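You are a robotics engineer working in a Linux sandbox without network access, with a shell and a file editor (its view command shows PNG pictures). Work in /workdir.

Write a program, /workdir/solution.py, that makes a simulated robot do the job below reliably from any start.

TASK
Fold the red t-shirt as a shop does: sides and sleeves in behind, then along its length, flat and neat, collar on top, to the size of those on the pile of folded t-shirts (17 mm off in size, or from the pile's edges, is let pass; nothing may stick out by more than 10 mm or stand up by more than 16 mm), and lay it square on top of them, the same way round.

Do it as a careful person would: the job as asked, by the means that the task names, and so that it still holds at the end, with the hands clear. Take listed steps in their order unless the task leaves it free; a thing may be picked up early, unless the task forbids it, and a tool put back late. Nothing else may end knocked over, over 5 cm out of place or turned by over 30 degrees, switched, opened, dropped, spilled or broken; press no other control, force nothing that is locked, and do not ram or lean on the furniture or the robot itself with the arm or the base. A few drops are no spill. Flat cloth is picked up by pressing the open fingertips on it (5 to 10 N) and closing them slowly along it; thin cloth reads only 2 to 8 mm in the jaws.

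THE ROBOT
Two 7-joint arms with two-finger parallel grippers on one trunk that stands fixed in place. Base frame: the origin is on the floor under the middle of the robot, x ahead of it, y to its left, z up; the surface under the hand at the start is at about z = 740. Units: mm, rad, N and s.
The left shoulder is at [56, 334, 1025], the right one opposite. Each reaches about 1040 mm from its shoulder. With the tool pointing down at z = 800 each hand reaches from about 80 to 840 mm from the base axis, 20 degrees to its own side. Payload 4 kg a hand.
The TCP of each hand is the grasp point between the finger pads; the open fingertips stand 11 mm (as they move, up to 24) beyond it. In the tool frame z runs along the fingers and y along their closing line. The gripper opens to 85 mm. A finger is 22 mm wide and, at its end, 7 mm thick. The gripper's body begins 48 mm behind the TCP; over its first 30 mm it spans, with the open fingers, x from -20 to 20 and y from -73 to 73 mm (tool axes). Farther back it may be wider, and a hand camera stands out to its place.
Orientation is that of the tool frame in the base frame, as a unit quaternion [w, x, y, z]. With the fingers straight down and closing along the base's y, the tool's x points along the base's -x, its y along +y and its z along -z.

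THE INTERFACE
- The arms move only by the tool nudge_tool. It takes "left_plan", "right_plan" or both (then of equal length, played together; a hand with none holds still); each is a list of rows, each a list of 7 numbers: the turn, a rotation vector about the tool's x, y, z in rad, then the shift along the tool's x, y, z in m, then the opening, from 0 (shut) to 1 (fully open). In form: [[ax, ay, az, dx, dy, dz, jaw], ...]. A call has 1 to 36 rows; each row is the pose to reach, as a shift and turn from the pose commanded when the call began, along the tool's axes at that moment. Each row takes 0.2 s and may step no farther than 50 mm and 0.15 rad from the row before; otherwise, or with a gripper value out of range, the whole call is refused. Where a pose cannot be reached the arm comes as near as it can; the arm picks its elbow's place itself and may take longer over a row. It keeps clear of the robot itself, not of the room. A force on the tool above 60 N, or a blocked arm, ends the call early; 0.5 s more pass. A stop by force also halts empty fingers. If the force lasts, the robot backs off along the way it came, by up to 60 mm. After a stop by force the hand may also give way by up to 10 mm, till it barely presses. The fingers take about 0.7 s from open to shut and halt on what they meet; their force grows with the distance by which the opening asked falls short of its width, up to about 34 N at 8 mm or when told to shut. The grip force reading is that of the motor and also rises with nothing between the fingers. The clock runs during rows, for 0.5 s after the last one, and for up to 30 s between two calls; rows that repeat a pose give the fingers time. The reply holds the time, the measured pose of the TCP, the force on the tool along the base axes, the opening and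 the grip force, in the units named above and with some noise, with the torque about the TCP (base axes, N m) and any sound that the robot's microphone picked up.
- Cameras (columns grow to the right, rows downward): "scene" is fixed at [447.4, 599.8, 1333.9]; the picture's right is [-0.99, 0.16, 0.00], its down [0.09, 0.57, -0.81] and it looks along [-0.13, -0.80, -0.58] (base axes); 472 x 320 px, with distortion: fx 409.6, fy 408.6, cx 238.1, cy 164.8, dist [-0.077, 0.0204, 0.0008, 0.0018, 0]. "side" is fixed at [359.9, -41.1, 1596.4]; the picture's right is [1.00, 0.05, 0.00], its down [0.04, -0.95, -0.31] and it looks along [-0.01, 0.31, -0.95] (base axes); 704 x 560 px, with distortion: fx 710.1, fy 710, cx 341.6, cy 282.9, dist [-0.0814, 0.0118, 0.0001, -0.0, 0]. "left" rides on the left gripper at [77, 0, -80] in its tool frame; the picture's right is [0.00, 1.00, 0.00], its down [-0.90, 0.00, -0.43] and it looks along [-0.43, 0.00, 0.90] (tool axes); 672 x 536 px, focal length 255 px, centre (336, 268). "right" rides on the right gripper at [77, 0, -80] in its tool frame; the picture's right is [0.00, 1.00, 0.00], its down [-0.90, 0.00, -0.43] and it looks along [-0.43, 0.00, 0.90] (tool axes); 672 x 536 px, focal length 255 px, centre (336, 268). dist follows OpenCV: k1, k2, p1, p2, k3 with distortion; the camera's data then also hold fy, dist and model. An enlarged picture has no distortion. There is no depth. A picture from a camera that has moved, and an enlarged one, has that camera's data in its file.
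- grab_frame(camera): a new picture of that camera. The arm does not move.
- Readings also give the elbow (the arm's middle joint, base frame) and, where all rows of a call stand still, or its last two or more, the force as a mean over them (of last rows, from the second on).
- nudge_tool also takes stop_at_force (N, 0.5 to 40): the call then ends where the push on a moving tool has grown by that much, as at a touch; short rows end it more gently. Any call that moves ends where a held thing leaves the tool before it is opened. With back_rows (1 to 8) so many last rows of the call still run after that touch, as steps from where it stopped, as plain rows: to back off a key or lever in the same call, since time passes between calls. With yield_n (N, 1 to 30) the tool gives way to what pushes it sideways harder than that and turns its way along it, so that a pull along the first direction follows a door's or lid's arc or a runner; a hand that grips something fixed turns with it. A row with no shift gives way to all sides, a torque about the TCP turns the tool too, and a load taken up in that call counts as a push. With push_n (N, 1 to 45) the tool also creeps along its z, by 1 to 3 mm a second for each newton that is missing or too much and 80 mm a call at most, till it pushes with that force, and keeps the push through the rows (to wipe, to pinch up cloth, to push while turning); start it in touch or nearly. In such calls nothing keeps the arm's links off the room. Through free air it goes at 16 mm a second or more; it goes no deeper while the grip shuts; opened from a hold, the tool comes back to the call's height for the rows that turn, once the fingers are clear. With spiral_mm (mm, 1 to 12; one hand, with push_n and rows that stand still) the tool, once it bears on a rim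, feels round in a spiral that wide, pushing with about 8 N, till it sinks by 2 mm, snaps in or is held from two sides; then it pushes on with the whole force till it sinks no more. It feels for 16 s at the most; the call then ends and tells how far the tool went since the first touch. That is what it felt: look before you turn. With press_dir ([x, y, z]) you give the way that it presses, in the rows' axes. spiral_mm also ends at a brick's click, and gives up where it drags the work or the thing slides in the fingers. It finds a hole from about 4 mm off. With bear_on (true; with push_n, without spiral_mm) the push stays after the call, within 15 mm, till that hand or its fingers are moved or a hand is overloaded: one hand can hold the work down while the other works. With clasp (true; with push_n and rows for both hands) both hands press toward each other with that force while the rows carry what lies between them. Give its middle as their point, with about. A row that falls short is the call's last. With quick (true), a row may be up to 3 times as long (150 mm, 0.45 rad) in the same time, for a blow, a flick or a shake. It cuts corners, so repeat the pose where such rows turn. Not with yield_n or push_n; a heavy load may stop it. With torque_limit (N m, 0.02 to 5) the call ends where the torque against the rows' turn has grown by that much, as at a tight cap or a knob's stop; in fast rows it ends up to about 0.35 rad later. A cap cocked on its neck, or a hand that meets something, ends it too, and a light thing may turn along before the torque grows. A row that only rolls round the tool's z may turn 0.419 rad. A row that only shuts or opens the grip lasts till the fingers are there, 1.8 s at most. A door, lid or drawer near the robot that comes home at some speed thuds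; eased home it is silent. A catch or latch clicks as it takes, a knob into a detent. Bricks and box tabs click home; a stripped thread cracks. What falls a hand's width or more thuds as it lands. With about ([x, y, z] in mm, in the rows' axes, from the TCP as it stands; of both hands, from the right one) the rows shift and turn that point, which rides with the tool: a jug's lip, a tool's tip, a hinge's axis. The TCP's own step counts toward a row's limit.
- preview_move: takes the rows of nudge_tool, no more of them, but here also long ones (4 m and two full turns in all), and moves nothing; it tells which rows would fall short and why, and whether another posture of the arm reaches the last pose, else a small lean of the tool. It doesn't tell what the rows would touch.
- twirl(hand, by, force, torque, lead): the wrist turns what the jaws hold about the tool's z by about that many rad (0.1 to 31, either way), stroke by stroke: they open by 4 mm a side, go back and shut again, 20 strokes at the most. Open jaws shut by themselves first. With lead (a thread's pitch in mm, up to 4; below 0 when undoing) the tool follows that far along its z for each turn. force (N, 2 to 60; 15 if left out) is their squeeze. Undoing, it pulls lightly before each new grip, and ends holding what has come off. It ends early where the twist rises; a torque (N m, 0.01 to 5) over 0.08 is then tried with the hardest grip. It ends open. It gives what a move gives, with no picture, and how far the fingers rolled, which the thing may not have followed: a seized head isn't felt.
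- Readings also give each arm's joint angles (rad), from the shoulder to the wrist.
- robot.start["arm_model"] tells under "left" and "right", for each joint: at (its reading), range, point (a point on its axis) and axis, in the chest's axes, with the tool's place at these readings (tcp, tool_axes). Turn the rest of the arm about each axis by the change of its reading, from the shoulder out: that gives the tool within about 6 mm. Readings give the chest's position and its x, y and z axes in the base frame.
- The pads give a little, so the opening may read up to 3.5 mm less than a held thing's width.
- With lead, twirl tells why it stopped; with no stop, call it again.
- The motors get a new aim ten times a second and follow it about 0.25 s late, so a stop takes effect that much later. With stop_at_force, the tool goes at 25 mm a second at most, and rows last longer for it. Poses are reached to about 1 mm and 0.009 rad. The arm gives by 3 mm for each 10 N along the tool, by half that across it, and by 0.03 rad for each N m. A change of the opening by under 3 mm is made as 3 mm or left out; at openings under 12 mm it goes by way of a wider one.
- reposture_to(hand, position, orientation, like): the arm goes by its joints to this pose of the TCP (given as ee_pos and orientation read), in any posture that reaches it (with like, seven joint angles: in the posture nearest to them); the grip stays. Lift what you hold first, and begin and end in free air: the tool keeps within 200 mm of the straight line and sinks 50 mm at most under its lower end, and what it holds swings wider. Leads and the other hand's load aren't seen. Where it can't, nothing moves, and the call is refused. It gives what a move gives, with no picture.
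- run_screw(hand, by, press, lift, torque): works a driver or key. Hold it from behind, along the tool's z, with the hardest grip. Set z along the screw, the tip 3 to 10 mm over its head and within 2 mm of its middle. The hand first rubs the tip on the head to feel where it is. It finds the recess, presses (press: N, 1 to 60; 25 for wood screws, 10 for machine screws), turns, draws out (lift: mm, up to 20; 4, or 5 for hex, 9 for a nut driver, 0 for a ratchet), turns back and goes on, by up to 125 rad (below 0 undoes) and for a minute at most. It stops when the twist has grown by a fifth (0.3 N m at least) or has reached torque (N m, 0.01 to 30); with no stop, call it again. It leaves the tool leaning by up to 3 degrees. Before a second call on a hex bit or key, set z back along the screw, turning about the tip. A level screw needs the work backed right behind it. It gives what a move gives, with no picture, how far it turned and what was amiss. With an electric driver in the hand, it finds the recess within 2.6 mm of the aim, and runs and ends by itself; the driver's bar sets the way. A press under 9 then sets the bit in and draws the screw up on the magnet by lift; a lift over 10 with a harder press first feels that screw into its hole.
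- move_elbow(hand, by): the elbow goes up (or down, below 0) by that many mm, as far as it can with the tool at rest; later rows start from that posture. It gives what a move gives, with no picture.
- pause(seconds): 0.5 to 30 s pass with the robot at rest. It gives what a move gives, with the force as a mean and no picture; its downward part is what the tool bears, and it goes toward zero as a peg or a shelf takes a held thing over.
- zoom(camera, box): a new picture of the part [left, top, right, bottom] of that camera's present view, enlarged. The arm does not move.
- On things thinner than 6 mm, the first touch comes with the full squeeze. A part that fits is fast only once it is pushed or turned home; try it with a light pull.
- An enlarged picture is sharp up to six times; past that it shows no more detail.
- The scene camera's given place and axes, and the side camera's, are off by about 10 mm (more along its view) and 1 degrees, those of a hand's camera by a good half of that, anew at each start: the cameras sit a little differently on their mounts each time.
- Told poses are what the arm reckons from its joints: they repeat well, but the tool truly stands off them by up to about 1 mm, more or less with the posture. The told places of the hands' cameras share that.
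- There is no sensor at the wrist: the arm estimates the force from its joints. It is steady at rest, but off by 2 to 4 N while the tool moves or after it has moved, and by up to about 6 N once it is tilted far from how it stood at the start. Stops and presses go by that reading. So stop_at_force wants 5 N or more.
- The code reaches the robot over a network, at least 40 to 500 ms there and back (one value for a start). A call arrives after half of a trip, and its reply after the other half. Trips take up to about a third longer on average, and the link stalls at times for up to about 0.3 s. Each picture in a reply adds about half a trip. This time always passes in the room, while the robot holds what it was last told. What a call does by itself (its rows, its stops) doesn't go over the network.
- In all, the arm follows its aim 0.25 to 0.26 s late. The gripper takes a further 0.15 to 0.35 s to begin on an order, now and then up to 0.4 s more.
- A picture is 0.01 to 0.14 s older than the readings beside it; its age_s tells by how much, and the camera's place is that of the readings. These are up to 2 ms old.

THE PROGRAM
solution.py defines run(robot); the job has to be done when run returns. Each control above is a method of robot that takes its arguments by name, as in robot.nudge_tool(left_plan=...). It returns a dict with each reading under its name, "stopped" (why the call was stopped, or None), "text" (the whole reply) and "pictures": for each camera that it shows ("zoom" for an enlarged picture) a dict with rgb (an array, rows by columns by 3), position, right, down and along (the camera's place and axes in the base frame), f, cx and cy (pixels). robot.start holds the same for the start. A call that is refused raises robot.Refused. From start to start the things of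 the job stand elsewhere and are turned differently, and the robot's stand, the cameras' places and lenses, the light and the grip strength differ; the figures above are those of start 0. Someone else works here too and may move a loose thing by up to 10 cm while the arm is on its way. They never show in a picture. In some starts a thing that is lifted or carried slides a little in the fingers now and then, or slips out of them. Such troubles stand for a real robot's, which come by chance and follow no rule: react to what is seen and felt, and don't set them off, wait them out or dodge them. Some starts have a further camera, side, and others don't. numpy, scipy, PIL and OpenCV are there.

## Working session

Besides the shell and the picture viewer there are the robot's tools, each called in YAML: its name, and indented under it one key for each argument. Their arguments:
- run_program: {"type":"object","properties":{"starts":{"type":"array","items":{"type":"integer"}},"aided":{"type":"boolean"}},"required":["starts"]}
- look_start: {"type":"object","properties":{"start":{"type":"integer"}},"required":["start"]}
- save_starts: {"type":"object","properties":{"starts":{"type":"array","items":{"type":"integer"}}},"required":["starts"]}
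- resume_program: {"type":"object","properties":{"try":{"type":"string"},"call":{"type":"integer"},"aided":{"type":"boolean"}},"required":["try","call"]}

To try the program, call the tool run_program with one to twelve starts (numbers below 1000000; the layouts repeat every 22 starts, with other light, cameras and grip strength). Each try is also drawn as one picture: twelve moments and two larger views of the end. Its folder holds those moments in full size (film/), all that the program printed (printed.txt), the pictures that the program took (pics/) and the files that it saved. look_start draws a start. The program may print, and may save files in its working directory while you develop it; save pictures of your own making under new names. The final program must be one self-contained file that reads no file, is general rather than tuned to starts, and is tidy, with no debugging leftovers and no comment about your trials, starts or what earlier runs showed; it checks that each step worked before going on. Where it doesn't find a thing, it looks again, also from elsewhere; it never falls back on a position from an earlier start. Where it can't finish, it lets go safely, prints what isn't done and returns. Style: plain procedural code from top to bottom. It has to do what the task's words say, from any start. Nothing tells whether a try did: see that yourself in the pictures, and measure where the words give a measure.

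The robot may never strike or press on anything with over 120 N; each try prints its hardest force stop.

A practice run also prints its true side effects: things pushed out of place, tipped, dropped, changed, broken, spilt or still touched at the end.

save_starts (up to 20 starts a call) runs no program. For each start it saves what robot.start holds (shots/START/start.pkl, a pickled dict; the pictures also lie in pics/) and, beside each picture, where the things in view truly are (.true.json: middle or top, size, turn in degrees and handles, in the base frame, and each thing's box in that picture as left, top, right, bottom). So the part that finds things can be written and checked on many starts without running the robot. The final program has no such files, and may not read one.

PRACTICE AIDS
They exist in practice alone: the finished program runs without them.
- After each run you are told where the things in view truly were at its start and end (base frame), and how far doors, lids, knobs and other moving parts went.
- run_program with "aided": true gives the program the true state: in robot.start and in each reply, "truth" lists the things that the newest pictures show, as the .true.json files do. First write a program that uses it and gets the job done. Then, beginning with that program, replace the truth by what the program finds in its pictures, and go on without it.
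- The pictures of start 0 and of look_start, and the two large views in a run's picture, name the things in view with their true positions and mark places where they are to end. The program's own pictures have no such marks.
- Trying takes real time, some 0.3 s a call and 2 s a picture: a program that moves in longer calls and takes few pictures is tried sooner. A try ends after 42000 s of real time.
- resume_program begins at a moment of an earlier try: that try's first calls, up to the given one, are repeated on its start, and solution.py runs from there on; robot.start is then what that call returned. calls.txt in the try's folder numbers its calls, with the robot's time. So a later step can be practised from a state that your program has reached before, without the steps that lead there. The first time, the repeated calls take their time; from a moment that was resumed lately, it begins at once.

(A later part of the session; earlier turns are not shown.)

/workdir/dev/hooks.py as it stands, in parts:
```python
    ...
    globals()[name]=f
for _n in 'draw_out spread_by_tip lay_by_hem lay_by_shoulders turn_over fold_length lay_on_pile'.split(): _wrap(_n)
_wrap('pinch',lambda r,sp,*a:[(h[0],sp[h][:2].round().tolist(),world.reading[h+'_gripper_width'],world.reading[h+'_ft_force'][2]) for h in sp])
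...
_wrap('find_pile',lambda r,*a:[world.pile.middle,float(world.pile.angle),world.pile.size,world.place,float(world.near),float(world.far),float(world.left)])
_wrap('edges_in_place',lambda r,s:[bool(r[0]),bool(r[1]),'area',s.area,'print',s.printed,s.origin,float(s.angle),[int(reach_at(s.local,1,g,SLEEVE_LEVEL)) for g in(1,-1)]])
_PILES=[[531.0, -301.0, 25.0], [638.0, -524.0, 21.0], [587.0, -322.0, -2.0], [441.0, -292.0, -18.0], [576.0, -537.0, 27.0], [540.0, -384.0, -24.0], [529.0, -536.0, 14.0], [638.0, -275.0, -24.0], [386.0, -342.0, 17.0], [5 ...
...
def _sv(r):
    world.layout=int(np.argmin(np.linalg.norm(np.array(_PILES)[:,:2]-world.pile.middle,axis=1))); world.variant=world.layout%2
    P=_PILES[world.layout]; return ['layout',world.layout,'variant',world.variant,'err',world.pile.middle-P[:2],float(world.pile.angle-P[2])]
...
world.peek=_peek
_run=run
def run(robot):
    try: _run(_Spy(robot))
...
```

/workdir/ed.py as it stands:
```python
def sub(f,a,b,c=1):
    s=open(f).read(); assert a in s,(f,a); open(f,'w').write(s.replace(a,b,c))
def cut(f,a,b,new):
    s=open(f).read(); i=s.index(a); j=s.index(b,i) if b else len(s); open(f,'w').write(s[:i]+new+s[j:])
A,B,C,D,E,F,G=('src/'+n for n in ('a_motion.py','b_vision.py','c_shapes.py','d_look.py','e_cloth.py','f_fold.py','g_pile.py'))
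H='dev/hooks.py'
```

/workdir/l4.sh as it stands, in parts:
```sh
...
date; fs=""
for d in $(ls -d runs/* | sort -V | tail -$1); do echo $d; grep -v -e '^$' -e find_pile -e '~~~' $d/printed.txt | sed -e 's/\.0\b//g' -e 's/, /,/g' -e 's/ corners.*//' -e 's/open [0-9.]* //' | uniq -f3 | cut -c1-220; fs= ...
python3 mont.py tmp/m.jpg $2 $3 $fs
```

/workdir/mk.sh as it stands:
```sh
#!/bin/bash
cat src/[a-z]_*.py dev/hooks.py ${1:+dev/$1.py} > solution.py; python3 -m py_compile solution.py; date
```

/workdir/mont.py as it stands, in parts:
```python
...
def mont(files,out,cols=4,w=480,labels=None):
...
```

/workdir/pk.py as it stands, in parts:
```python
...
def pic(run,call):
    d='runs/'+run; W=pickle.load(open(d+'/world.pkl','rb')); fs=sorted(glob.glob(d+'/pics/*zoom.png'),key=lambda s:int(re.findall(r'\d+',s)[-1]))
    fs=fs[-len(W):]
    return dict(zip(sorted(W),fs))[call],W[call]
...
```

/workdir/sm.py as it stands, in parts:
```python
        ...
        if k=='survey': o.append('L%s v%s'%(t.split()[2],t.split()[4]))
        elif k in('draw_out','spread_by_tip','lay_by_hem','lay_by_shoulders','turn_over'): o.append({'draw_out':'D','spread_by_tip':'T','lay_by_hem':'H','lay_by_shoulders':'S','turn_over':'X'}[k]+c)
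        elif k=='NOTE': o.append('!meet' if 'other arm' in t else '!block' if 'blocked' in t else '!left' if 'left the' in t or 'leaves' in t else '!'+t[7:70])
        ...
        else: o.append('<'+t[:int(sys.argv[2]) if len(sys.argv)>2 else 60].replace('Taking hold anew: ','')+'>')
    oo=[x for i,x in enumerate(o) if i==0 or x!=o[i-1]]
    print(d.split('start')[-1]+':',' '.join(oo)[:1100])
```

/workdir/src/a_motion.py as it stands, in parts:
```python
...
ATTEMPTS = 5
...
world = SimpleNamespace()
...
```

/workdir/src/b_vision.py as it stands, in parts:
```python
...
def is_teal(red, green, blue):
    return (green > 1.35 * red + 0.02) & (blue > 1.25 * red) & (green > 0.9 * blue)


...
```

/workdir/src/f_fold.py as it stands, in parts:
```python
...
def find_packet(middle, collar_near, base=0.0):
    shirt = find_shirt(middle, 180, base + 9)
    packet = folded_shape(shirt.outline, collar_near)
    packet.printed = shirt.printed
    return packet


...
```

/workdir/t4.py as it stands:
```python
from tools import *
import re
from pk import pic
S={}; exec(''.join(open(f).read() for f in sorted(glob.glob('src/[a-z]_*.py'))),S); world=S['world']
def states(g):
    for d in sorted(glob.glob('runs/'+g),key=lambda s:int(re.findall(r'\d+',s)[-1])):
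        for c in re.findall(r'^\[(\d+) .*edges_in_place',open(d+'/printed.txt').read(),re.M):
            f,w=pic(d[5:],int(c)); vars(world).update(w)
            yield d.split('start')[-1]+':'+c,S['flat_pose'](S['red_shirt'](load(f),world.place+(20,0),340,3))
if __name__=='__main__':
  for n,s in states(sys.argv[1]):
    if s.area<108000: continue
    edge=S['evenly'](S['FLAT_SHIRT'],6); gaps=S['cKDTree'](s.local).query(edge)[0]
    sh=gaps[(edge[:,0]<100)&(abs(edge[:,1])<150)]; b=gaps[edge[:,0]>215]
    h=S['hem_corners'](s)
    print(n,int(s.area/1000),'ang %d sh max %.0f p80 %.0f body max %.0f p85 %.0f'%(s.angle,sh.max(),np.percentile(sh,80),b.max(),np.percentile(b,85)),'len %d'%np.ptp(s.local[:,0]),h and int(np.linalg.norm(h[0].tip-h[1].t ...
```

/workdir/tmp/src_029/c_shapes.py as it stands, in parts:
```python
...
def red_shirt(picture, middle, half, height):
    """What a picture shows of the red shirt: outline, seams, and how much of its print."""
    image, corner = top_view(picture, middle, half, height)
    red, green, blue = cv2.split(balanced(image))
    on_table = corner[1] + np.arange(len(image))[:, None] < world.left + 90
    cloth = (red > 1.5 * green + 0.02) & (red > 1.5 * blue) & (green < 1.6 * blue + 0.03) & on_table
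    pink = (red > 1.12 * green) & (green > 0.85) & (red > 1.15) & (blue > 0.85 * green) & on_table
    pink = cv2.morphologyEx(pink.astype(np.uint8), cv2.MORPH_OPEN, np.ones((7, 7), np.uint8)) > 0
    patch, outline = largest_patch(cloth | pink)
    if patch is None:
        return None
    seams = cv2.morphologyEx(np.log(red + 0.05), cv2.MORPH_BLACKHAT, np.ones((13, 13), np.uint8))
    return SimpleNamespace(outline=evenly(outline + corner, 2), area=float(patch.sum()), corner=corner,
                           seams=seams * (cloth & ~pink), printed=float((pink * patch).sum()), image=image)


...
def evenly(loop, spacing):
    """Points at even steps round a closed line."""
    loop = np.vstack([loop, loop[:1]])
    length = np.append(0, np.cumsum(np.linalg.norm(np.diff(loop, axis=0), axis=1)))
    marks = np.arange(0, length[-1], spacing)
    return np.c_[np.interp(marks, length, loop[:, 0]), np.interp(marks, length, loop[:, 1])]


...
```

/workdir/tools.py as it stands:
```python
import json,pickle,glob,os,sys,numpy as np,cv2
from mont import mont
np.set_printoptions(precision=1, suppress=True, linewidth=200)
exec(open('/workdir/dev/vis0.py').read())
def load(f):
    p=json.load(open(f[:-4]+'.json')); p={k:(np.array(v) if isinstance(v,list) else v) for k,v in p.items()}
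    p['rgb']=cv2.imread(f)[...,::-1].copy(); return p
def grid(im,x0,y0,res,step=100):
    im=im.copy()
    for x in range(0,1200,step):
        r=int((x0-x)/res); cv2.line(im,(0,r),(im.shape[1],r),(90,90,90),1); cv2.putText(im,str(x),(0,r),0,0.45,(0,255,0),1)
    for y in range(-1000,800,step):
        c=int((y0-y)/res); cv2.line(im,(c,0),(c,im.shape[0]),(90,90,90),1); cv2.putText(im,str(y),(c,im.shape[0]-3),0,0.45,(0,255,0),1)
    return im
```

```bash
cd /workdir && cat src/d_look.py src/e_cloth.py
```

```text
# ---------------------------------------------------------------- looking

def viewpoint(camera_xy, camera_height, yaw, tilt):
    """The right hand's way point that brings its camera to a place."""
    lean = tilt * toward(yaw)
    tip = np.array([*camera_xy, camera_height]) - tool_rotation(yaw, lean).apply([77, 0, -104])
    return waypoint(tip, tip[2], yaw, lean, 1.0)


def close_up(middle, half, height):
    """An enlarged picture of a level square from where the right hand is."""
    position, rotation = measured_pose("right")
    right, down, along = rotation.apply([[0, 1, 0], [-0.902, 0, -0.4315], [-0.4315, 0, 0.902]])
    camera = dict(world.robot.start["pictures"]["right"], position=position + rotation.apply([77, 0, -80]),
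                  right=right, down=down, along=along)
    square = np.array([[middle[0] + a * half, middle[1] + b * half, TABLE_Z + height]
                       for a in (-1, 1) for b in (-1, 1)])
    pixels = np.clip(pixels_of(camera, square), 0, camera["rgb"].shape[1::-1]).astype(int)
    world.reading = {**world.reading, **world.robot.zoom(camera="right", box=np.r_[pixels.min(0), pixels.max(0)].tolist())}
    return world.reading["pictures"]["zoom"]


def look_down(middle, half, height=0.0):
    """Bring the right hand's camera over a square, the left hand aside unless it holds, and take it."""
    camera_height = np.clip(height + 2 * half, 360, 560)
    camera_xy = np.minimum(middle, (540 + (560 - camera_height) / 2, -20 + (560 - camera_height) / 2))
    view = viewpoint(camera_xy, camera_height, 0, 10 + 0.6 * heading((camera_height, middle[0] - camera_xy[0])))
    goals = {"right": view} if holds("left") else {"right": view, "left": parked("left")}
    move({hand: [risen(hand), goal + (risen(hand) - goal) * (0.3 if hand == "left" else 0.7), goal]
          for hand, goal in goals.items()})
    for hand, goal in goals.items():
        untwist(hand, goal)
    return close_up(middle, half, height)


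def search_places(middle):
    """Where to look for a thing: where it should be, twice, then all along the table."""
    return [middle, middle] + [np.array([540, y]) for y in (-150, -550, 200)]


def find(outline_in, middle, half, height, name):
    """Look until a thing is seen whole, and give what outline_in(picture, middle, half) made of it."""
    for place in search_places(middle):
        for _ in range(3):
            thing = outline_in(look_down(place, half, height), place, half)
            if thing is None:
                break
            if abs(thing.outline - place).max() < half - 4:
                return thing
            place, half = (thing.outline.min(0) + thing.outline.max(0)) / 2, min(half + 50, 340)
        half = 340
    raise Setback(f"{name} can't be found")


def find_shirt(middle, half=320, height=3.0):
    return find(lambda *view: red_shirt(*view, height), middle, half, height, "the red shirt")


def find_pile(middle):
    """Find the pile, and choose the place beside it where the shirt is folded."""
    world.pile = find(pile_in, middle, 170, PILE_HEIGHT, "the pile")
    clear_of_pile = world.pile.outline[:, 1].max() + 60 + SHIRT_LENGTH / 2
    world.place = np.array([max(530, world.near + 235),
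                            min(max(105, clear_of_pile), world.left - 35 - SHIRT_LENGTH / 2)])


def survey():
    """Take up the working posture, calibrate the hand camera, and find the table and the pile."""
    for hand in HANDS:
        reposture(hand, parked(hand))
    middle = find(pile_in, np.array([540, -400]), 340, PILE_HEIGHT, "the pile").middle
    for _ in range(3):
        pictures = []
        for offset, height, yaw, tilt in (((0, 0), 330, 0, 10), ((-20, 120), 350, -75, 15),
                                          ((-70, -70), 330, 60, 25), ((-130, 60), 300, 0, 35)):
            move({"right": viewpoint(middle + offset, height, yaw, tilt)})
            pictures.append(close_up(middle, 150, PILE_HEIGHT))
        correction = camera_correction(pictures, middle)
        if correction is not None:
            break
    else:
        raise Setback("the hand camera can't be calibrated")
    world.correction = correction
    move({"right": viewpoint((500, min(middle[1] + 400, 0)), 570, 0, 21)})
    overview = world.robot.grab_frame(camera="right")["pictures"]["right"]
    world.near, world.far, world.left = table_edges(overview, middle[1])
    find_pile(middle)


# ---------------------------------------------------------------- handling cloth

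def holds(hand):
    return world.at[hand][JAW] == 0 and world.reading[hand + "_gripper_width"] > 0.5


def both(pairs):
    """A list of {hand: way point} as {hand: list of way points}."""
    return {hand: [pair[hand] for pair in pairs] for hand in pairs[0]}


def pair_of(left_xy, right_xy):
    """Two spots as their middle, the direction from the right one to the left one, and their distance."""
    return ((left_xy + right_xy) / 2, nearest_turn(heading(left_xy - right_xy), 90, 360),
            np.linalg.norm(left_xy - right_xy))


def held_pair():
    return pair_of(world.at["left"][XY], world.at["right"][XY])


def slanted(hand, across, slant, grip_yaw):
    """The rotation of one hand of a pair whose fingers point (ahead, toward the other hand) by so many degrees."""
    return (Rotation.from_euler("ZYX", [across, SIDE[hand] * slant[1], -slant[0]], degrees=True)
            * tool_rotation(grip_yaw, (0, 0)))


def abreast(middle, height, across, span, slants=UPRIGHT):
    """Both hands `span` apart, the left one toward `across`, each turned as it took hold."""
    return {hand: waypoint(middle + SIDE[hand] * span / 2 * toward(across), height,
                           *attitude(slanted(hand, across, slant, world.grip_yaw[hand]), across + world.grip_yaw[hand]))
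            for hand, slant in zip(HANDS, slants)}


def pinch(spots, inward, gather=0.0):
    """Press the open fingertips on the cloth and shut them, going inward by `gather` meanwhile.

    After a miss, once more farther in."""
    move({hand: [parted(hand, changed(spot, 150)), changed(spot, 55)] for hand, spot in spots.items()})
    for _ in range(2):
        paths = {}
        for hand, spot in spots.items():
            width_rise, closing_rise = abs(tool_pose(hand, spot)[1].as_matrix()[2, :2])
            low = changed(spot, 1 + 9 * width_rise + (3 + 25 * spot[JAW]) * closing_rise)
            paths[hand] = [changed(low, 14), low, low, changed(low, shift=gather * inward[hand]),
                           changed(low, shift=gather * inward[hand], jaw=0)]
        move(paths, [14, 7.5, 7.5, 7.5, 7.5])
        spots = {hand: changed(spot, -1, 6 * inward[hand]) for hand, spot in spots.items() if not holds(hand)}
        if not spots:
            return
        move({hand: [changed(spot, 25, jaw=0), changed(spot, 25), changed(spot, 25)] for hand, spot in spots.items()})
    raise Setback("the cloth wasn't caught")


def pinch_edge(left_xy, right_xy, inward, slants=UPRIGHT):
    """Pinch two spots on one edge, the jaws closing across that edge."""
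    middle, across, span = pair_of(left_xy, right_xy)
    world.grip_yaw = {hand: nearest_turn(0, -30 * SIDE[hand] - (across + LAY_ANGLE + 90) / 2, 180) for hand in HANDS}
    spots = abreast(middle, 0, across, span, slants)
    pinch({hand: changed(spot, jaw=0.4) for hand, spot in spots.items()}, dict.fromkeys(HANDS, inward))


def pinch_sides(left_xy, right_xy, height=0.0, slants=UPRIGHT, gather=0.0):
    """Pinch two opposite edges, the jaws closing along the line between the hands."""
    middle, across, span = pair_of(left_xy, right_xy)
    world.grip_yaw = dict.fromkeys(HANDS, -90)
    spots = abreast(middle, height, across, span, slants)
    pinch({hand: changed(spot, jaw=0.45) for hand, spot in spots.items()},
          {hand: -SIDE[hand] * toward(across) for hand in HANDS}, gather)


def carry(paths, step=45):
    move(paths, step)
    if not all(holds(hand) for hand in paths):
        raise Setback("the cloth slipped out")


def release(aways, jaw=0.3):
    """Open the jaws and draw each hand away in its direction, which lays the pinched edge down."""
    paths = {}
    for hand, away in aways.items():
        opened, away = changed(world.at[hand], jaw=jaw), unit(away)
        paths[hand] = [opened] + [changed(opened, way * away[2], way * away[:2]) for way in (12, 30, 70)]
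    move(paths)


def stand_back(hands):
    """Open these hands and take them aside one by one; a hand that can't move yet is tried again."""
    for hand in 2 * list(hands):
        with suppress(Setback, world.robot.Refused):
            world.reading = world.robot.nudge_tool(**{hand + "_plan": [[0, 0, 0, 0, 0, 0, 0.5]]})
            world.at[hand][JAW] = 0.5
            move({hand: [risen(hand), parked(hand)]})


def let_go():
    """Bring whatever still hangs from the hands down on the free part of the table, and stand back."""
    holding = [hand for hand in HANDS if holds(hand)]
    stand_back(hand for hand in HANDS if hand not in holding)
    if holding:
        shift = world.place - np.mean([world.at[hand][XY] for hand in holding], axis=0)
        over = {hand: changed(risen(hand), shift=shift) for hand in holding}
        with suppress(Setback, world.robot.Refused):
            move({hand: [point, changed(point, 60 - point[HEIGHT])] for hand, point in over.items()})
        stand_back(holding)


# ---------------------------------------------------------------- spreading the shirt out

def corner_spot(hand, corner):
    yaw = nearest_turn(heading(corner.inward) + 90, heading(corner.spot - SHOULDER[hand][:2]), 180)
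    return waypoint(corner.spot, 0, yaw, jaw=0.4)


def depth_in_pile(xy):
    """How far inside the pile's outline a spot lies; below 0 outside it."""
    return cv2.pointPolygonTest(world.pile.outline.astype(np.float32), tuple(xy), True)


def on_free_table(xy):
    return (world.near + 10 < xy[0] < min(world.far - 45, 900) and xy[1] < world.left - 10
            and depth_in_pile(xy) < -45 and xy[1] > world.pile.middle[1] - 100)


def free_corners(shirt):
    corners = [corner for corner in corners_of(shirt) if on_free_table(corner.spot)]
    if not corners:
        raise Setback("no corner of the shirt lies within reach")
    return corners


def fetch(shirt):
    """Bring the shirt from on or behind the pile back to the folding place, with the right hand."""
    normals = inward_normals(shirt.outline, 14)
    edges = [SimpleNamespace(spot=spot, inward=inward) for spot, inward in zip(shirt.outline + 35 * normals, normals)
             if on_free_table(spot) or depth_in_pile(spot) > 25]
    if not edges:
        raise Setback("the shirt lies out of reach")
    edge = min(edges, key=lambda edge: np.linalg.norm(edge.spot - world.place))
    spot = changed(corner_spot("right", edge), (PILE_HEIGHT + 2) * (depth_in_pile(edge.spot) > 0))
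    pinch({"right": spot}, {"right": edge.inward})
    carry({"right": [changed(spot, 380), waypoint(world.place - (0, 100), 400), waypoint(world.place + (0, 100), 30)]})
    release({"right": UP}, 0.5)
    find_pile(world.pile.middle)


def lay_toward_robot():
    """Lift what both hands hold till it hangs free, and lay it down trailing behind them."""
    middle, across, span = held_pair()
    world.grip_yaw = {hand: world.at[hand][YAW] - across for hand in HANDS}
    end = np.array([max(world.near + 40, 320), min(world.place[1] + 30, world.left - 40 - span / 2)])
    start = np.array([min(world.far - 110, 810), end[1]])
    carry(both([abreast(middle, 150, across, span), abreast((middle + start) / 2, 400, (across + 90) / 2, span),
                abreast(start, 420, 90, span), abreast(start, 420, 90, span), abreast(start, 400, 90, span),
                abreast(end, 15, 90, span)]))
    release(dict.fromkeys(HANDS, UP), 0.45)
    world.last_held = [world.at[hand][XY] for hand in HANDS]


def draw_out(shirt):
    """Draw the shirt out by a cuff or another corner, take its farthest corner too, and lay it down spread."""
    corners = free_corners(shirt)
    cuff = stitched_edge(shirt, corners, 35, 115)
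    first = max(cuff or corners, key=lambda corner: np.linalg.norm(corner.tip - shirt.outline.mean(0)) / 300 + max(
        stitched_share(shirt, corner.index - 30, corner.index - 4),
        stitched_share(shirt, corner.index + 4, corner.index + 30)))
    move({"right": changed(parked("right"), shift=(0, min(0, first.spot[1])))})
    pinch({"left": corner_spot("left", first)}, {"left": first.inward})
    end = np.array([world.place[0] - 30, min(world.place[1] + 230, world.left - 70)])
    start, yaw = end - (0, 430), world.at["left"][YAW]
    carry({"left": [waypoint(shirt.outline.mean(0), 250, yaw), waypoint(start, 480), waypoint(start, 480),
                    waypoint(start, 440), waypoint(end, 25)]})
    corners = free_corners(find_shirt(end - (0, 240)))
    second = max(corners, key=lambda corner: np.linalg.norm(corner.tip - end) + 0.3 * corner.turn, default=None)
    if second is None or np.linalg.norm(second.spot - end) < 220:
        raise Setback("the shirt didn't draw out")
    pinch({"right": corner_spot("right", second)}, {"right": second.inward})
    lay_toward_robot()


def spread_by_tip(shirt):
    """Take the corner that hung lowest and the farther of those held last, and lay the shirt down anew."""
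    corners = free_corners(shirt)
    tip = max(corners, key=lambda corner: corner.tip[0] + 0.5 * min(corner.turn, 90))
    held = max(world.last_held, key=lambda xy: np.linalg.norm(xy - tip.tip))
    other = min(corners, key=lambda corner: np.linalg.norm(corner.tip - held))
    if np.linalg.norm(tip.spot - other.spot) < 220:
        raise Setback("no two corners lie far enough apart")
    taken = dict(zip(HANDS, sorted((tip, other), key=lambda corner: -corner.spot @ toward(80))))
    pinch({hand: corner_spot(hand, taken[hand]) for hand in HANDS}, {hand: taken[hand].inward for hand in HANDS})
    lay_toward_robot()


def lay_across(sign, hanging):
    """Lift what both hands hold till it hangs free, and lay it across the table, to the right if sign is 1."""
    middle, across, span = held_pair()
    way, final = sign * toward(LAY_ANGLE), LAY_ANGLE + 90
    end = world.place + (hanging - SHIRT_LENGTH / 2) * way
    start, turning = end - (hanging + 45) * way, np.array([500, 50])
    path = [abreast(middle + 40 * unit(turning - middle), 160, across, span)]
    path += [abreast(turning, hanging + 45, angle, span)
             for angle in np.linspace(across, final, 2 + int(abs(across - final) / 20))]
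    path += [abreast(start, hanging + above, final, span + 6) for above in (40, 35, 30, 25, 20)]
    path = [{hand: parted(hand, point) for hand, point in pair.items()} for pair in path]
    path += [abreast(end - short * way, height, final, span + 6, [(-trailing * sign, 0)] * 2)
             for short, height, trailing in ((28, 75, 10), (28, 45, 20), (28, 22, 20), (0, 8, 20))]
    carry(both(path))
    release(dict.fromkeys(HANDS, [*way, 2]), 0.35)


def hem_of(shirt):
    return stitched_edge(shirt, free_corners(shirt), 1.84 * BODY_HALF, 2.16 * BODY_HALF)


def lay_by_hem(shirt):
    """Hang the shirt up by the two corners of its hem, which opens the shoulders."""
    first, second = hem_of(shirt)
    along, inward = frame(heading(second.tip - first.tip))
    spots = [second.tip + 13 * inward - 15 * along, first.tip + 13 * inward + 15 * along]
    pinch_edge(*sorted(spots, key=lambda xy: -xy @ toward(65)), inward)
    lay_across(1, SHIRT_LENGTH - 18)


def lay_by_shoulders(shirt, out=0.75 * BODY_HALF):
    """Hang the open shirt up by its top edge, so far out from its middle, which smooths the body."""
    places = np.array([[12 - reach_at(shirt.local, 0, -1, side, 3), side] for side in (out, -out)])
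    pinch_edge(*sorted(shirt.origin + places @ shirt.axes, key=lambda xy: -xy @ toward(65)), shirt.axes[0])
    lay_across(-1, SHIRT_LENGTH - places[:, 0].mean())


def lay_by_sleeves(shirt):
    """Hang the open shirt up by the tops of its sleeves, which also spreads them."""
    lay_by_shoulders(shirt, BODY_HALF)


def turn_over(shirt):
    """Hang the open shirt up by its hem and turn it round before laying it down."""
    spots = [shirt.origin + np.array([reach_at(shirt.local, 0, 1, 0.9 * out) - 20, out]) @ shirt.axes
             for out in (14 - BODY_HALF, BODY_HALF - 14)]
    pinch_sides(*sorted(spots, key=lambda xy: -xy @ toward(130)))
    lay_across(1, SHIRT_LENGTH - 18)


def flat_pose(shirt, angles=range(0, 360, 6)):
    """Fit the flat shirt's pattern; adds its origin, its axes and the outline in those axes."""
    shirt.origin, shirt.angle = fit_pattern(shirt.outline, FLAT_SHIRT, angles)
    shirt.axes = frame(shirt.angle)
    shirt.local = (shirt.outline - shirt.origin) @ shirt.axes.T
    return shirt


def edges_in_place(shirt):
    """Whether the shirt lies open, with its sleeves out, and flat: all its edges on the pattern's."""
    edge = evenly(FLAT_SHIRT, 6)
    gaps, (level, out) = cKDTree(shirt.local).query(edge)[0], edge.T
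    shoulders, body = gaps[(level < 100) & (abs(out) < 130)], gaps[level > 215]
    lies_open = shoulders.max() < 30 and np.percentile(gaps[(level > 215) & (level < 340)], 80) < 22
    sleeves_out = min(reach_at(shirt.local, 1, sign, SLEEVE_LEVEL - 10, 20) for sign in (1, -1)) > BODY_HALF + 35
    return lies_open, sleeves_out, shoulders.max() < 14 and body.max() < 22 and np.percentile(body, 85) < 13


def next_step(shirt, done):
    """What to do with the shirt after the steps done so far; None once it lies ready for folding."""
    if shirt.outline[:, 1].mean() < -300 or max(map(depth_in_pile, shirt.outline[::5])) > 30:
        return fetch
    lies_open, sleeves_out, lies_flat = edges_in_place(shirt)
    if lies_open and shirt.printed > 1500:
        return turn_over
    off_place = np.linalg.norm(shirt.origin + SHIRT_LENGTH / 2 * shirt.axes[0] - world.place)
    smoothed = done[-1] is lay_by_sleeves or done.count(lay_by_sleeves) > 1
    if lies_flat and sleeves_out and smoothed and abs(shirt.angle - LAY_ANGLE) < 15 and off_place < 50:
        return None
    fitting = {lay_by_sleeves: lies_open and sleeves_out and done.count(lay_by_sleeves) < 3,
               lay_by_shoulders: lies_open and done[-1] is not lay_by_shoulders,
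               lay_by_hem: hem_of(shirt),
               spread_by_tip: done[-1] in (draw_out, spread_by_tip) and shirt.area > 70000}
    return next((step for step, fits in fitting.items() if fits and done[-2:] != [step, step]), draw_out)


def spread_out():
    """Work on the shirt till it lies flat, face down and across the table."""
    done = [survey]
    for _ in range(14):
        try:
            shirt = flat_pose(find_shirt(world.place + (20, -30), 340))
            step = next_step(shirt, done)
            if step is None:
                return shirt
            done.append(step)
            step(shirt)
        except Setback as setback:
            print("Taking hold anew:", setback)
            done.append(let_go)
            let_go()
    raise Setback("the shirt doesn't come to lie flat")
```

```bash
cd /workdir && cat > tmp/e.py <<'EOF'
from ed import *
sub(C,'    return SimpleNamespace(outline=evenly(',
'''    teal = cv2.erode(is_teal(red, green, blue).astype(np.uint8), np.ones((17, 17), np.uint8))
    return SimpleNamespace(pile_showing=(teal * cv2.dilate(patch, np.ones((41, 41), np.uint8))).sum() > 100,
                           outline=evenly(''')
sub(F,'packet.printed = shirt.printed','packet.printed, packet.pile_showing = shirt.printed, shirt.pile_showing')
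sub(H,"turn_over fold_length lay_on_pile'","turn_over fold_length lay_on_pile fetch slide_pile lay_by_sleeves'")
sub(H,"[bool(r[0]),bool(r[1]),","[*map(bool,r),")
sub(H,"world.layout%2","world.layout%3")
sub(H,"_run=run\n","""ATTEMPTS=1
_next=next_step
def next_step(shirt,done):
    r=_next(shirt,done)
    if r and len(done)>8 and ATTEMPTS==1: raise RuntimeError('dev cut')
    return r
_run=run
""")
sub('sm.py',"'lay_by_shoulders','turn_over'):","'lay_by_shoulders','lay_by_sleeves','turn_over'):")
sub('sm.py',"'lay_by_shoulders':'S',","'lay_by_shoulders':'s','lay_by_sleeves':'S',")
sub('sm.py',"x!=o[i-1]","x.lower()!=o[i-1].lower()")
EOF
PYTHONPATH=. python3 tmp/e.py && ./mk.sh && timeout 500 python3 dry.py 2>&1 | tail -30
```

```text
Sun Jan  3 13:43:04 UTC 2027
0 [530 105] 783 [('slants', array([22,  8])), None]
1 [585 105] 925 [('slide', 70), ('slants', array([22, 38])), None, ('slide', -70)]
2 [530 105] 800 [('slants', array([25,  8])), None]
3 [530. 109.] 789 [('slants', array([22,  8])), None]
4 [530 105] 831 [('slants', array([22, 50])), None]
5 [530 105] 800 [('slants', array([34,  8])), None]
6 [530 105] 825 [('slants', array([22, 44])), None]
7 [585. 134.] 796 [('slants', array([31,  8])), None]
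8 [530 105] 790 [('slants', array([22,  8])), None]
9 [530 105] 817 [('slants', array([49, 29])), None]
10 [530 105] 808 [('slants', array([22, 20])), None]
11 [585 105] 816 [('slants', array([22, 38])), None]
12 [530 105] 805 [('slants', array([22, 20])), None]
13 [585 105] 812 [('slants', array([37,  8])), None]
14 [530 105] 983 [('slide', 310), ('slants', array([49, 29])), None, ('slide', -310)]
15 [530 105] 798 [('slants', array([25, 23])), None]
16 [585 105] 817 [('slants', array([34, 32])), None]
17 [530 105] 808 [('slants', array([37, 14])), None]
18 [585 105] 817 [('slants', array([22, 41])), None]
19 [530 105] 815 [('slants', array([22, 38])), None]
20 [530 105] 806 [('slants', array([46,  8])), None]
21 [530 105] 796 [('slants', array([22, 17])), None]
```

run_program:
  starts: [36,45,286,62,53,63,55,48,46,49,52,57]
  aided: true

```text
start 36: the program ran to its end; ended at 154 s after 74 calls; force stops 0; side effects: none; picture: runs/036_start36/film.png
truly, at the start (base frame, mm): red t-shirt middle [494.0, -371.0, 762.0], its own corners (two of the hem, then the upper outer ends) [[443.0, -364.0, 745.0], [463.0, -360.0, 742.0], [515.0, -436.0, 741.0], [434.0, -273.0, 741.0]], the middle of its top edge [552.0, -342.0, 742.0], 23% lying open; folded teal t-shirt middle [497.0, -727.0, 771.0], turned -115.0 degrees; folded yellow t-shirt middle [506.0, -722.0, 750.0], turned -118.0 degrees
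truly, at the end (base frame, mm): red t-shirt middle [498.0, -344.0, 759.0], its own corners (two of the hem, then the upper outer ends) [[439.0, -343.0, 744.0], [464.0, -348.0, 742.0], [515.0, -436.0, 741.0], [437.0, -255.0, 741.0]], the middle of its top edge [563.0, -332.0, 742.0], 25% lying open

start 45: the program ran to its end; ended at 419 s after 132 calls; force stops 0; side effects: none; picture: runs/036_start45/film.png
truly, at the start (base frame, mm): red t-shirt middle [601.0, -105.0, 762.0], its own corners (two of the hem, then the upper outer ends) [[549.0, -112.0, 745.0], [567.0, -103.0, 742.0], [639.0, -161.0, 741.0], [515.0, -28.0, 741.0]], the middle of its top edge [648.0, -60.0, 742.0], 23% lying open; folded teal t-shirt middle [638.0, -524.0, 771.0], turned -69.0 degrees
truly, at the end (base frame, mm): red t-shirt middle [613.0, -524.0, 795.0], its own corners (two of the hem, then the upper outer ends) [[630.0, -456.0, 783.0], [702.0, -535.0, 788.0], [666.0, -565.0, 804.0], [585.0, -519.0, 791.0]], the middle of its top edge [707.0, -454.0, 783.0], 29% lying open; folded teal t-shirt middle [630.0, -514.0, 771.0], turned -69.0 degrees; folded yellow t-shirt middle [636.0, -491.0, 750.0], turned -71.0 degrees

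start 286: the program ran to its end; ended at 328 s after 114 calls; force stops 0; side effects: none; picture: runs/036_start286/film.png
truly, at the start (base frame, mm): red t-shirt middle [438.0, 69.0, 762.0], its own corners (two of the hem, then the upper outer ends) [[389.0, 51.0, 745.0], [405.0, 64.0, 742.0], [487.0, 21.0, 741.0], [338.0, 127.0, 741.0]], the middle of its top edge [475.0, 123.0, 742.0], 23% lying open; folded teal t-shirt middle [531.0, -301.0, 771.0], turned -65.0 degrees; folded yellow t-shirt middle [538.0, -295.0, 750.0], turned -68.0 degrees
truly, at the end (base frame, mm): red t-shirt middle [513.0, -317.0, 795.0], its own corners (two of the hem, then the upper outer ends) [[468.0, -280.0, 783.0], [616.0, -328.0, 786.0], [571.0, -351.0, 801.0], [430.0, -247.0, 762.0]], the middle of its top edge [605.0, -241.0, 783.0], 30% lying open; folded teal t-shirt middle [531.0, -301.0, 771.0], turned -65.0 degrees; folded yellow t-shirt middle [538.0, -295.0, 750.0], turned -68.0 degrees

start 62: the program ran to its end; ended at 270 s after 84 calls; force stops 0; side effects: none; picture: runs/036_start62/film.png
truly, at the start (base frame, mm): red t-shirt middle [658.0, -118.0, 762.0], its own corners (two of the hem, then the upper outer ends) [[606.0, -125.0, 745.0], [625.0, -116.0, 742.0], [696.0, -174.0, 741.0], [571.0, -41.0, 741.0]], the middle of its top edge [705.0, -73.0, 742.0], 23% lying open; folded teal t-shirt middle [636.0, -457.0, 771.0], turned -79.0 degrees; folded yellow t-shirt middle [647.0, -445.0, 750.0], turned -82.0 degrees
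truly, at the end (base frame, mm): red t-shirt middle [610.0, 137.0, 746.0], its own corners (two of the hem, then the upper outer ends) [[799.0, -48.0, 751.0], [572.0, 77.0, 755.0], [355.0, 202.0, 746.0], [816.0, 224.0, 750.0]], the middle of its top edge [581.0, 292.0, 742.0], 67% lying open

start 53: the program ran to its end; ended at 316 s after 100 calls; force stops 0; side effects: none; picture: runs/036_start53/film.png
truly, at the start (base frame, mm): red t-shirt middle [454.0, -148.0, 762.0], its own corners (two of the hem, then the upper outer ends) [[404.0, -133.0, 745.0], [425.0, -133.0, 742.0], [465.0, -215.0, 741.0], [408.0, -42.0, 741.0]], the middle of its top edge [516.0, -127.0, 742.0], 23% lying open; folded teal t-shirt middle [580.0, -483.0, 771.0], turned -110.0 degrees; folded yellow t-shirt middle [589.0, -480.0, 750.0], turned -112.0 degrees
truly, at the end (base frame, mm): red t-shirt middle [564.0, -488.0, 792.0], its own corners (two of the hem, then the upper outer ends) [[660.0, -495.0, 792.0], [634.0, -540.0, 791.0], [559.0, -536.0, 790.0], [569.0, -525.0, 797.0]], the middle of its top edge [672.0, -511.0, 787.0], 28% lying open; folded teal t-shirt middle [580.0, -483.0, 771.0], turned -110.0 degrees; folded yellow t-shirt middle [589.0, -480.0, 750.0], turned -112.0 degrees

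start 63: the program ran to its end; ended at 294 s after 98 calls; force stops 0; side effects: none; picture: runs/036_start63/film.png
truly, at the start (base frame, mm): red t-shirt middle [548.0, -81.0, 762.0], its own corners (two of the hem, then the upper outer ends) [[498.0, -94.0, 745.0], [516.0, -83.0, 742.0], [593.0, -132.0, 741.0], [454.0, -14.0, 741.0]], the middle of its top edge [590.0, -30.0, 742.0], 23% lying open; folded teal t-shirt middle [566.0, -488.0, 771.0], turned -83.0 degrees; folded yellow t-shirt middle [578.0, -478.0, 750.0], turned -85.0 degrees
truly, at the end (base frame, mm): red t-shirt middle [554.0, -490.0, 792.0], its own corners (two of the hem, then the upper outer ends) [[628.0, -457.0, 794.0], [647.0, -531.0, 791.0], [567.0, -568.0, 793.0], [552.0, -430.0, 791.0]], the middle of its top edge [665.0, -472.0, 783.0], 30% lying open; folded teal t-shirt middle [566.0, -488.0, 771.0], turned -83.0 degrees; folded yellow t-shirt middle [578.0, -478.0, 750.0], turned -85.0 degrees

start 55: the program ran to its end; ended at 373 s after 128 calls; force stops 0; side effects: none; picture: runs/036_start55/film.png
truly, at the start (base frame, mm): red t-shirt middle [625.0, -94.0, 762.0], its own corners (two of the hem, then the upper outer ends) [[574.0, -109.0, 745.0], [592.0, -97.0, 742.0], [670.0, -145.0, 741.0], [529.0, -29.0, 741.0]], the middle of its top edge [666.0, -44.0, 742.0], 23% lying open; folded teal t-shirt middle [676.0, -420.0, 771.0], turned -68.0 degrees; folded yellow t-shirt middle [684.0, -412.0, 750.0], turned -71.0 degrees
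truly, at the end (base frame, mm): red t-shirt middle [658.0, -444.0, 796.0], its own corners (two of the hem, then the upper outer ends) [[593.0, -399.0, 786.0], [737.0, -453.0, 786.0], [728.0, -492.0, 797.0], [589.0, -373.0, 783.0]], the middle of its top edge [761.0, -371.0, 783.0], 29% lying open; folded teal t-shirt middle [676.0, -420.0, 771.0], turned -68.0 degrees; folded yellow t-shirt middle [684.0, -412.0, 750.0], turned -71.0 degrees

start 48: the program ran to its end; ended at 260 s after 90 calls; force stops 0; side effects: none; picture: runs/036_start48/film.png
truly, at the start (base frame, mm): red t-shirt middle [546.0, -129.0, 762.0], its own corners (two of the hem, then the upper outer ends) [[499.0, -152.0, 745.0], [514.0, -137.0, 742.0], [600.0, -171.0, 741.0], [440.0, -82.0, 741.0]], the middle of its top edge [577.0, -72.0, 742.0], 22% lying open; folded teal t-shirt middle [576.0, -537.0, 771.0], turned -63.0 degrees; folded yellow t-shirt middle [582.0, -533.0, 750.0], turned -65.0 degrees
truly, at the end (base frame, mm): red t-shirt middle [509.0, 108.0, 745.0], its own corners (two of the hem, then the upper outer ends) [[589.0, -108.0, 750.0], [408.0, -126.0, 751.0], [313.0, 190.0, 742.0], [507.0, 200.0, 747.0]], the middle of its top edge [519.0, 306.0, 742.0], 75% lying open; folded teal t-shirt middle [576.0, -537.0, 771.0], turned -63.0 degrees; folded yellow t-shirt middle [582.0, -533.0, 750.0], turned -65.0 degrees

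start 46: the program ran to its end; ended at 305 s after 104 calls; force stops 0; side effects: none; picture: runs/036_start46/film.png
truly, at the start (base frame, mm): red t-shirt middle [540.0, 145.0, 762.0], its own corners (two of the hem, then the upper outer ends) [[490.0, 130.0, 745.0], [507.0, 142.0, 742.0], [586.0, 95.0, 741.0], [443.0, 209.0, 741.0]], the middle of its top edge [580.0, 197.0, 742.0], 23% lying open; folded teal t-shirt middle [587.0, -322.0, 771.0], turned -92.0 degrees; folded yellow t-shirt middle [597.0, -321.0, 750.0], turned -95.0 degrees
truly, at the end (base frame, mm): red t-shirt middle [579.0, -329.0, 793.0], its own corners (two of the hem, then the upper outer ends) [[667.0, -291.0, 787.0], [657.0, -347.0, 792.0], [562.0, -427.0, 788.0], [607.0, -362.0, 792.0]], the middle of its top edge [693.0, -328.0, 783.0], 29% lying open; folded teal t-shirt middle [587.0, -322.0, 771.0], turned -92.0 degrees; folded yellow t-shirt middle [597.0, -321.0, 750.0], turned -95.0 degrees

start 49: the program ran to its end; ended at 299 s after 97 calls; force stops 0; side effects: none; picture: runs/036_start49/film.png
truly, at the start (base frame, mm): red t-shirt middle [610.0, 16.0, 762.0], its own corners (two of the hem, then the upper outer ends) [[560.0, 3.0, 745.0], [577.0, 14.0, 742.0], [655.0, -35.0, 741.0], [516.0, 84.0, 741.0]], the middle of its top edge [652.0, 66.0, 742.0], 23% lying open; folded teal t-shirt middle [540.0, -384.0, 771.0], turned -114.0 degrees; folded yellow t-shirt middle [549.0, -380.0, 750.0], turned -117.0 degrees
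truly, at the end (base frame, mm): red t-shirt middle [531.0, -380.0, 793.0], its own corners (two of the hem, then the upper outer ends) [[624.0, -379.0, 791.0], [604.0, -436.0, 793.0], [503.0, -400.0, 795.0], [538.0, -396.0, 795.0]], the middle of its top edge [631.0, -428.0, 783.0], 27% lying open; folded teal t-shirt middle [540.0, -384.0, 771.0], turned -114.0 degrees; folded yellow t-shirt middle [549.0, -380.0, 750.0], turned -117.0 degrees

start 52: the program ran to its end; ended at 299 s after 99 calls; force stops 0; side effects: none; picture: runs/036_start52/film.png
truly, at the start (base frame, mm): red t-shirt middle [477.0, -17.0, 762.0], its own corners (two of the hem, then the upper outer ends) [[427.0, -3.0, 745.0], [448.0, -2.0, 742.0], [489.0, -85.0, 741.0], [430.0, 88.0, 741.0]], the middle of its top edge [539.0, 4.0, 742.0], 23% lying open; folded teal t-shirt middle [386.0, -342.0, 771.0], turned -73.0 degrees; folded yellow t-shirt middle [395.0, -331.0, 750.0], turned -76.0 degrees
truly, at the end (base frame, mm): red t-shirt middle [360.0, -354.0, 793.0], its own corners (two of the hem, then the upper outer ends) [[424.0, -326.0, 783.0], [450.0, -395.0, 792.0], [383.0, -420.0, 797.0], [313.0, -300.0, 783.0]], the middle of its top edge [471.0, -299.0, 790.0], 32% lying open; folded teal t-shirt middle [386.0, -342.0, 771.0], turned -73.0 degrees; folded yellow t-shirt middle [395.0, -331.0, 750.0], turned -76.0 degrees

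start 57: the program ran to its end; ended at 259 s after 89 calls; force stops 0; side effects: none; picture: runs/036_start57/film.png
truly, at the start (base frame, mm): red t-shirt middle [618.0, -124.0, 762.0], its own corners (two of the hem, then the upper outer ends) [[566.0, -124.0, 745.0], [586.0, -117.0, 742.0], [648.0, -186.0, 741.0], [545.0, -35.0, 741.0]], the middle of its top edge [672.0, -87.0, 742.0], 23% lying open; folded teal t-shirt middle [545.0, -408.0, 771.0], turned -113.0 degrees; folded yellow t-shirt middle [554.0, -404.0, 750.0], turned -116.0 degrees
truly, at the end (base frame, mm): red t-shirt middle [570.0, 114.0, 745.0], its own corners (two of the hem, then the upper outer ends) [[658.0, -94.0, 754.0], [479.0, -124.0, 742.0], [358.0, 190.0, 759.0], [559.0, 215.0, 764.0]], the middle of its top edge [573.0, 313.0, 742.0], 76% lying open; folded teal t-shirt middle [545.0, -408.0, 771.0], turned -113.0 degrees; folded yellow t-shirt middle [554.0, -404.0, 750.0], turned -116.0 degrees
```

```bash
cd /workdir && python3 sm.py '036_*' 90
```

```text
36: L14 v2 <fetch> <the cloth slipped out> <fetch> <the cloth slipped out> <fetch> <the cloth slipped out> <fetch> <the cloth slipped out> <Traceback (most recent call last):> <try: _run(_Spy(robot))> <fault = fold_and_stack()> <lay_on_pile(fold_length(fold_sides(spread_out())))> <step = next_step(shirt,done)> <if r and len(done)>8 and ATTEMPTS==1: raise RuntimeError('dev cut')> <RuntimeError: dev cut>
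45: L1 v1 D18 H30 s39 S46 first61[87,94] strip67 100+95..84+102 P73[231,212]^786 <FAULT it measures [232. 213.] mm,the pile [230. 189.]> <slide_pile> P80[232,212]^786 <slants [22,41]> P87[217,214]^839 vs[-117,-39][103,176]2 P93[224,214]^819 vs[-116,-42][109,172]1 <relief 24396 24 38> P101[224,214]^818 vs[-116,-43][109,172]2 <relief 26026 24 38> P109[225,215]^818 vs[-117,-43][109,173]1 <relief 25664 24 36> <Not right yet: it doesn't lie square on the pile> <Not done: the red shirt isn't folded on the pile as it should be: it doesn't lie square on> <slide_pile> <Not done: the pile can't be found>
46: L2 v2 D20 T32 H39 S48 first61[102,105] strip67 103+82..97+85 P75[225,192]^777 P79[225,192]^777 <slants [25,8]> P86[230,205]^818 vs[-106,-111][117,96]5 P92[234,204]^809 vs[-111,-112][120,96]5 <relief 15074 24 28> <Not right yet: it doesn't lie square on the pile> <Not done: the red shirt isn't folded on the pile as it should be: it doesn't lie square on>
48: L4 v1 D20 H33 s42 H49 S56 !right hand out of reach,approached as far as the arm can: row 2 !right hand out of reach,approached as far as the arm can: row 1 <Not right yet: an arm fell short> <Not done: the red shirt isn't folded on the pile as it should be: an arm fell short>
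49: L5 v2 D20 H32 S41 first54[91,92] strip60 110+66..82+90 P68[216,187]^779 P72[217,187]^779 <slants [31,8]> P79[220,187]^822 vs[-103,-95][111,99]4 P85[222,186]^814 vs[-107,-92][111,99]3 <relief 18245 14 24> <The red shirt lies folded on the pile.>
52: L8 v2 D18 H30 S39 first52[82,83] strip58 86+96..76+109 P66[243,216]^786 <FAULT it measures [244. 216.] mm,the pile [226. 187.]> P70[246,216]^786 <slants [22,8]> P79[236,216]^833 vs[-122,-110][105,111]5 P87[236,215]^814 vs[-125,-106][106,109]3 <relief 611 14 28> <Not right yet: it doesn't lie square on the pile> <Not done: the red shirt isn't folded on the pile as it should be: it doesn't lie square on>
53: L9 v0 D20 H32 S41 <refused left [1,0,1,1,2,-1,-2]> first58[89,94] strip64 77+104..81+90 P70[223,189]^779 P74[223,190]^779 <slants [46,29]> P81[217,192]^819 vs[-115,-108][105,89]2 P87[225,190]^812 vs[-116,-105][110,90]2 <relief 20480 22 30> <The red shirt lies folded on the pile.>
55: L11 v2 D18 H31 s38 S45 S52 H59 <refused left [1,0,1,1,2,-1,-2]> first76[85,96] strip82 83+109..84+99 P90[239,199]^779 P94[240,199]^779 <slants [22,38]> P101[224,211]^827 vs[-115,-115][109,96]0 P107[229,209]^819 vs[-119,-114][110,95]0 <relief 18039 28 42> P115[229,211]^819 vs[-119,-115][109,96]0 <relief 4495 30 46> <Not right yet: it doesn't lie square on the pile> <Not done: the red shirt isn't folded on the pile as it should be: it doesn't lie square on>
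57: L13 v1 D20 H32 s41 H48 S55 !right hand out of reach,approached as far as the arm can: row 2 !right hand out of reach,approached as far as the arm can: row 1 <Not right yet: an arm fell short> <Not done: the red shirt isn't folded on the pile as it should be: an arm fell short>
62: L18 v0 D18 T30 H36 S45 H52 S59 H66 <pinch failed {'left': [748,-78,0,4,0,-0,0],'right': [463,-96,0,4,0,-0,0]}> <the cloth wasn't caught> <Traceback (most recent call last):> <try: _run(_Spy(robot))> <fault = fold_and_stack()> <lay_on_pile(fold_length(fold_sides(spread_out())))> <step = next_step(shirt,done)> <if r and len(done)>8 and ATTEMPTS==1: raise RuntimeError('dev cut')> <RuntimeError: dev cut>
63: L19 v1 D20 H33 S42 first57[92,86] strip63 98+100..80+105 P69[229,209]^775 <FAULT it measures [230. 210.] mm,the pile [228. 189.]> P73[229,209]^775 <slants [22,38]> P80[225,210]^817 vs[-115,-107][110,103]0 P86[231,206]^811 vs[-117,-106][115,100]1 <relief 25168 20 26> <Not right yet: it measures [232. 207.] mm,the pile [228. 189.]> <Not done: the red shirt isn't folded on the pile as it should be: it measures [232. 207.] >
286: L0 v0 D20 H33 S42 first55[86,91] strip61 86+102..84+102 P69[236,209]^788 <FAULT it measures [237. 209.] mm,the pile [228. 189.]> P73[237,208]^788 <slants [22,8]> P80[218,212]^837 vs[-119,-104][101,108]2 P86[226,214]^819 vs[-121,-106][107,108]1 <relief 20958 20 38> P94[226,214]^817 vs[-121,-106][107,108]2 <relief 21930 22 36> P102[226,215]^819 vs[-121,-107][107,109]2 <relief 22092 22 36> <Not right yet: a part of it stands up> <Not done: the red shirt isn't folded on the pile as it should be: a part of it stands up>
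```

```bash
cd /workdir && cat pk.py t6.py; ls runs/036_start46/pics | head -50
```

```text
from tools import *
import re
def pic(run,call):
    d='runs/'+run; W=pickle.load(open(d+'/world.pkl','rb')); fs=sorted(glob.glob(d+'/pics/*zoom.png'),key=lambda s:int(re.findall(r'\d+',s)[-1]))
    fs=fs[-len(W):]
    return dict(zip(sorted(W),fs))[call],W[call]
if __name__=='__main__':
    mont([pic(a.split(':')[0],int(a.split(':')[1]))[0] for a in sys.argv[3:]],'tmp/m.jpg',int(sys.argv[1]),int(sys.argv[2]),sys.argv[3:])
from t4 import *
ims=[];lab=[]
for g in sys.argv[1].split(','):
  for k,(n,s) in enumerate(states(g)):
    if k<int(sys.argv[2]) or k>=int(sys.argv[3]): continue
    edge=S['evenly'](S['FLAT_SHIRT'],6); gaps=S['cKDTree'](s.local).query(edge)[0]
    sh=gaps[(edge[:,0]<100)&(abs(edge[:,1])<150)]; b=gaps[(edge[:,0]>215)]
    o=S['edges_in_place'](s)
    lab.append('%s sh%.0f b%.0f/%.0f %d%d'%(n,sh.max(),np.percentile(b,85),b.max(),*o))
    im=s.image.copy()
    if o[0]: cv2.polylines(im,[(s.origin+S['FLAT_SHIRT']@s.axes-s.corner).astype(np.int32)],True,(0,255,0),1)
    ims.append(im.swapaxes(0,1)[::-1,::-1,::-1].copy())
mont(ims,'tmp/m.jpg',int(sys.argv[4]),int(sys.argv[5]),lab); print(len(ims))
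000_left.json
000_left.png
000_right.json
000_right.png
000_scene.json
000_scene.png
000_side.json
000_side.png
006_zoom.json
006_zoom.png
008_zoom.json
008_zoom.png
011_zoom.json
011_zoom.png
013_zoom.json
013_zoom.png
016_zoom.json
016_zoom.png
018_right.json
018_right.png
023_zoom.json
023_zoom.png
026_zoom.json
026_zoom.png
034_zoom.json
034_zoom.png
042_zoom.json
042_zoom.png
053_zoom.json
053_zoom.png
066_zoom.json
066_zoom.png
074_zoom.json
074_zoom.png
082_zoom.json
082_zoom.png
090_zoom.json
090_zoom.png
100_zoom.json
100_zoom.png
102_zoom.json
102_zoom.png
104_zoom.json
104_zoom.png
113_zoom.json
113_zoom.png
121_zoom.json
121_zoom.png
123_zoom.json
123_zoom.png
```

```bash
cd /workdir && cat > seq.py <<'EOF'
# seq.py cols w RUN... : flat, first, strip, packet, pile
from pk import *
fs=[];lab=[]
for r in sys.argv[3:]:
    t=open('runs/'+r+'/printed.txt').read(); W=sorted(pickle.load(open('runs/'+r+'/world.pkl','rb')))
    f=int(re.findall(r'\[(\d+) [^\]]*\] first',t)[-1]); i=W.index(f)
    last=[int(x) for x in re.findall(r'\[(\d+) [^\]]*\]\s+find_packet',t)]
    for c in W[i-1:i+3]+[last[-1] if last else W[-1]]:
        fs.append(pic(r,c)[0]); lab.append('%s:%d'%(r.split('start')[1],c))
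mont(fs,'tmp/m.jpg',int(sys.argv[1]),int(sys.argv[2]),lab)
EOF
python3 seq.py 5 380 036_start{45,46,49,52} && cp tmp/m.jpg tmp/m1.jpg && python3 seq.py 5 380 036_start{53,55,63,286}
```

```text
(no output)
```

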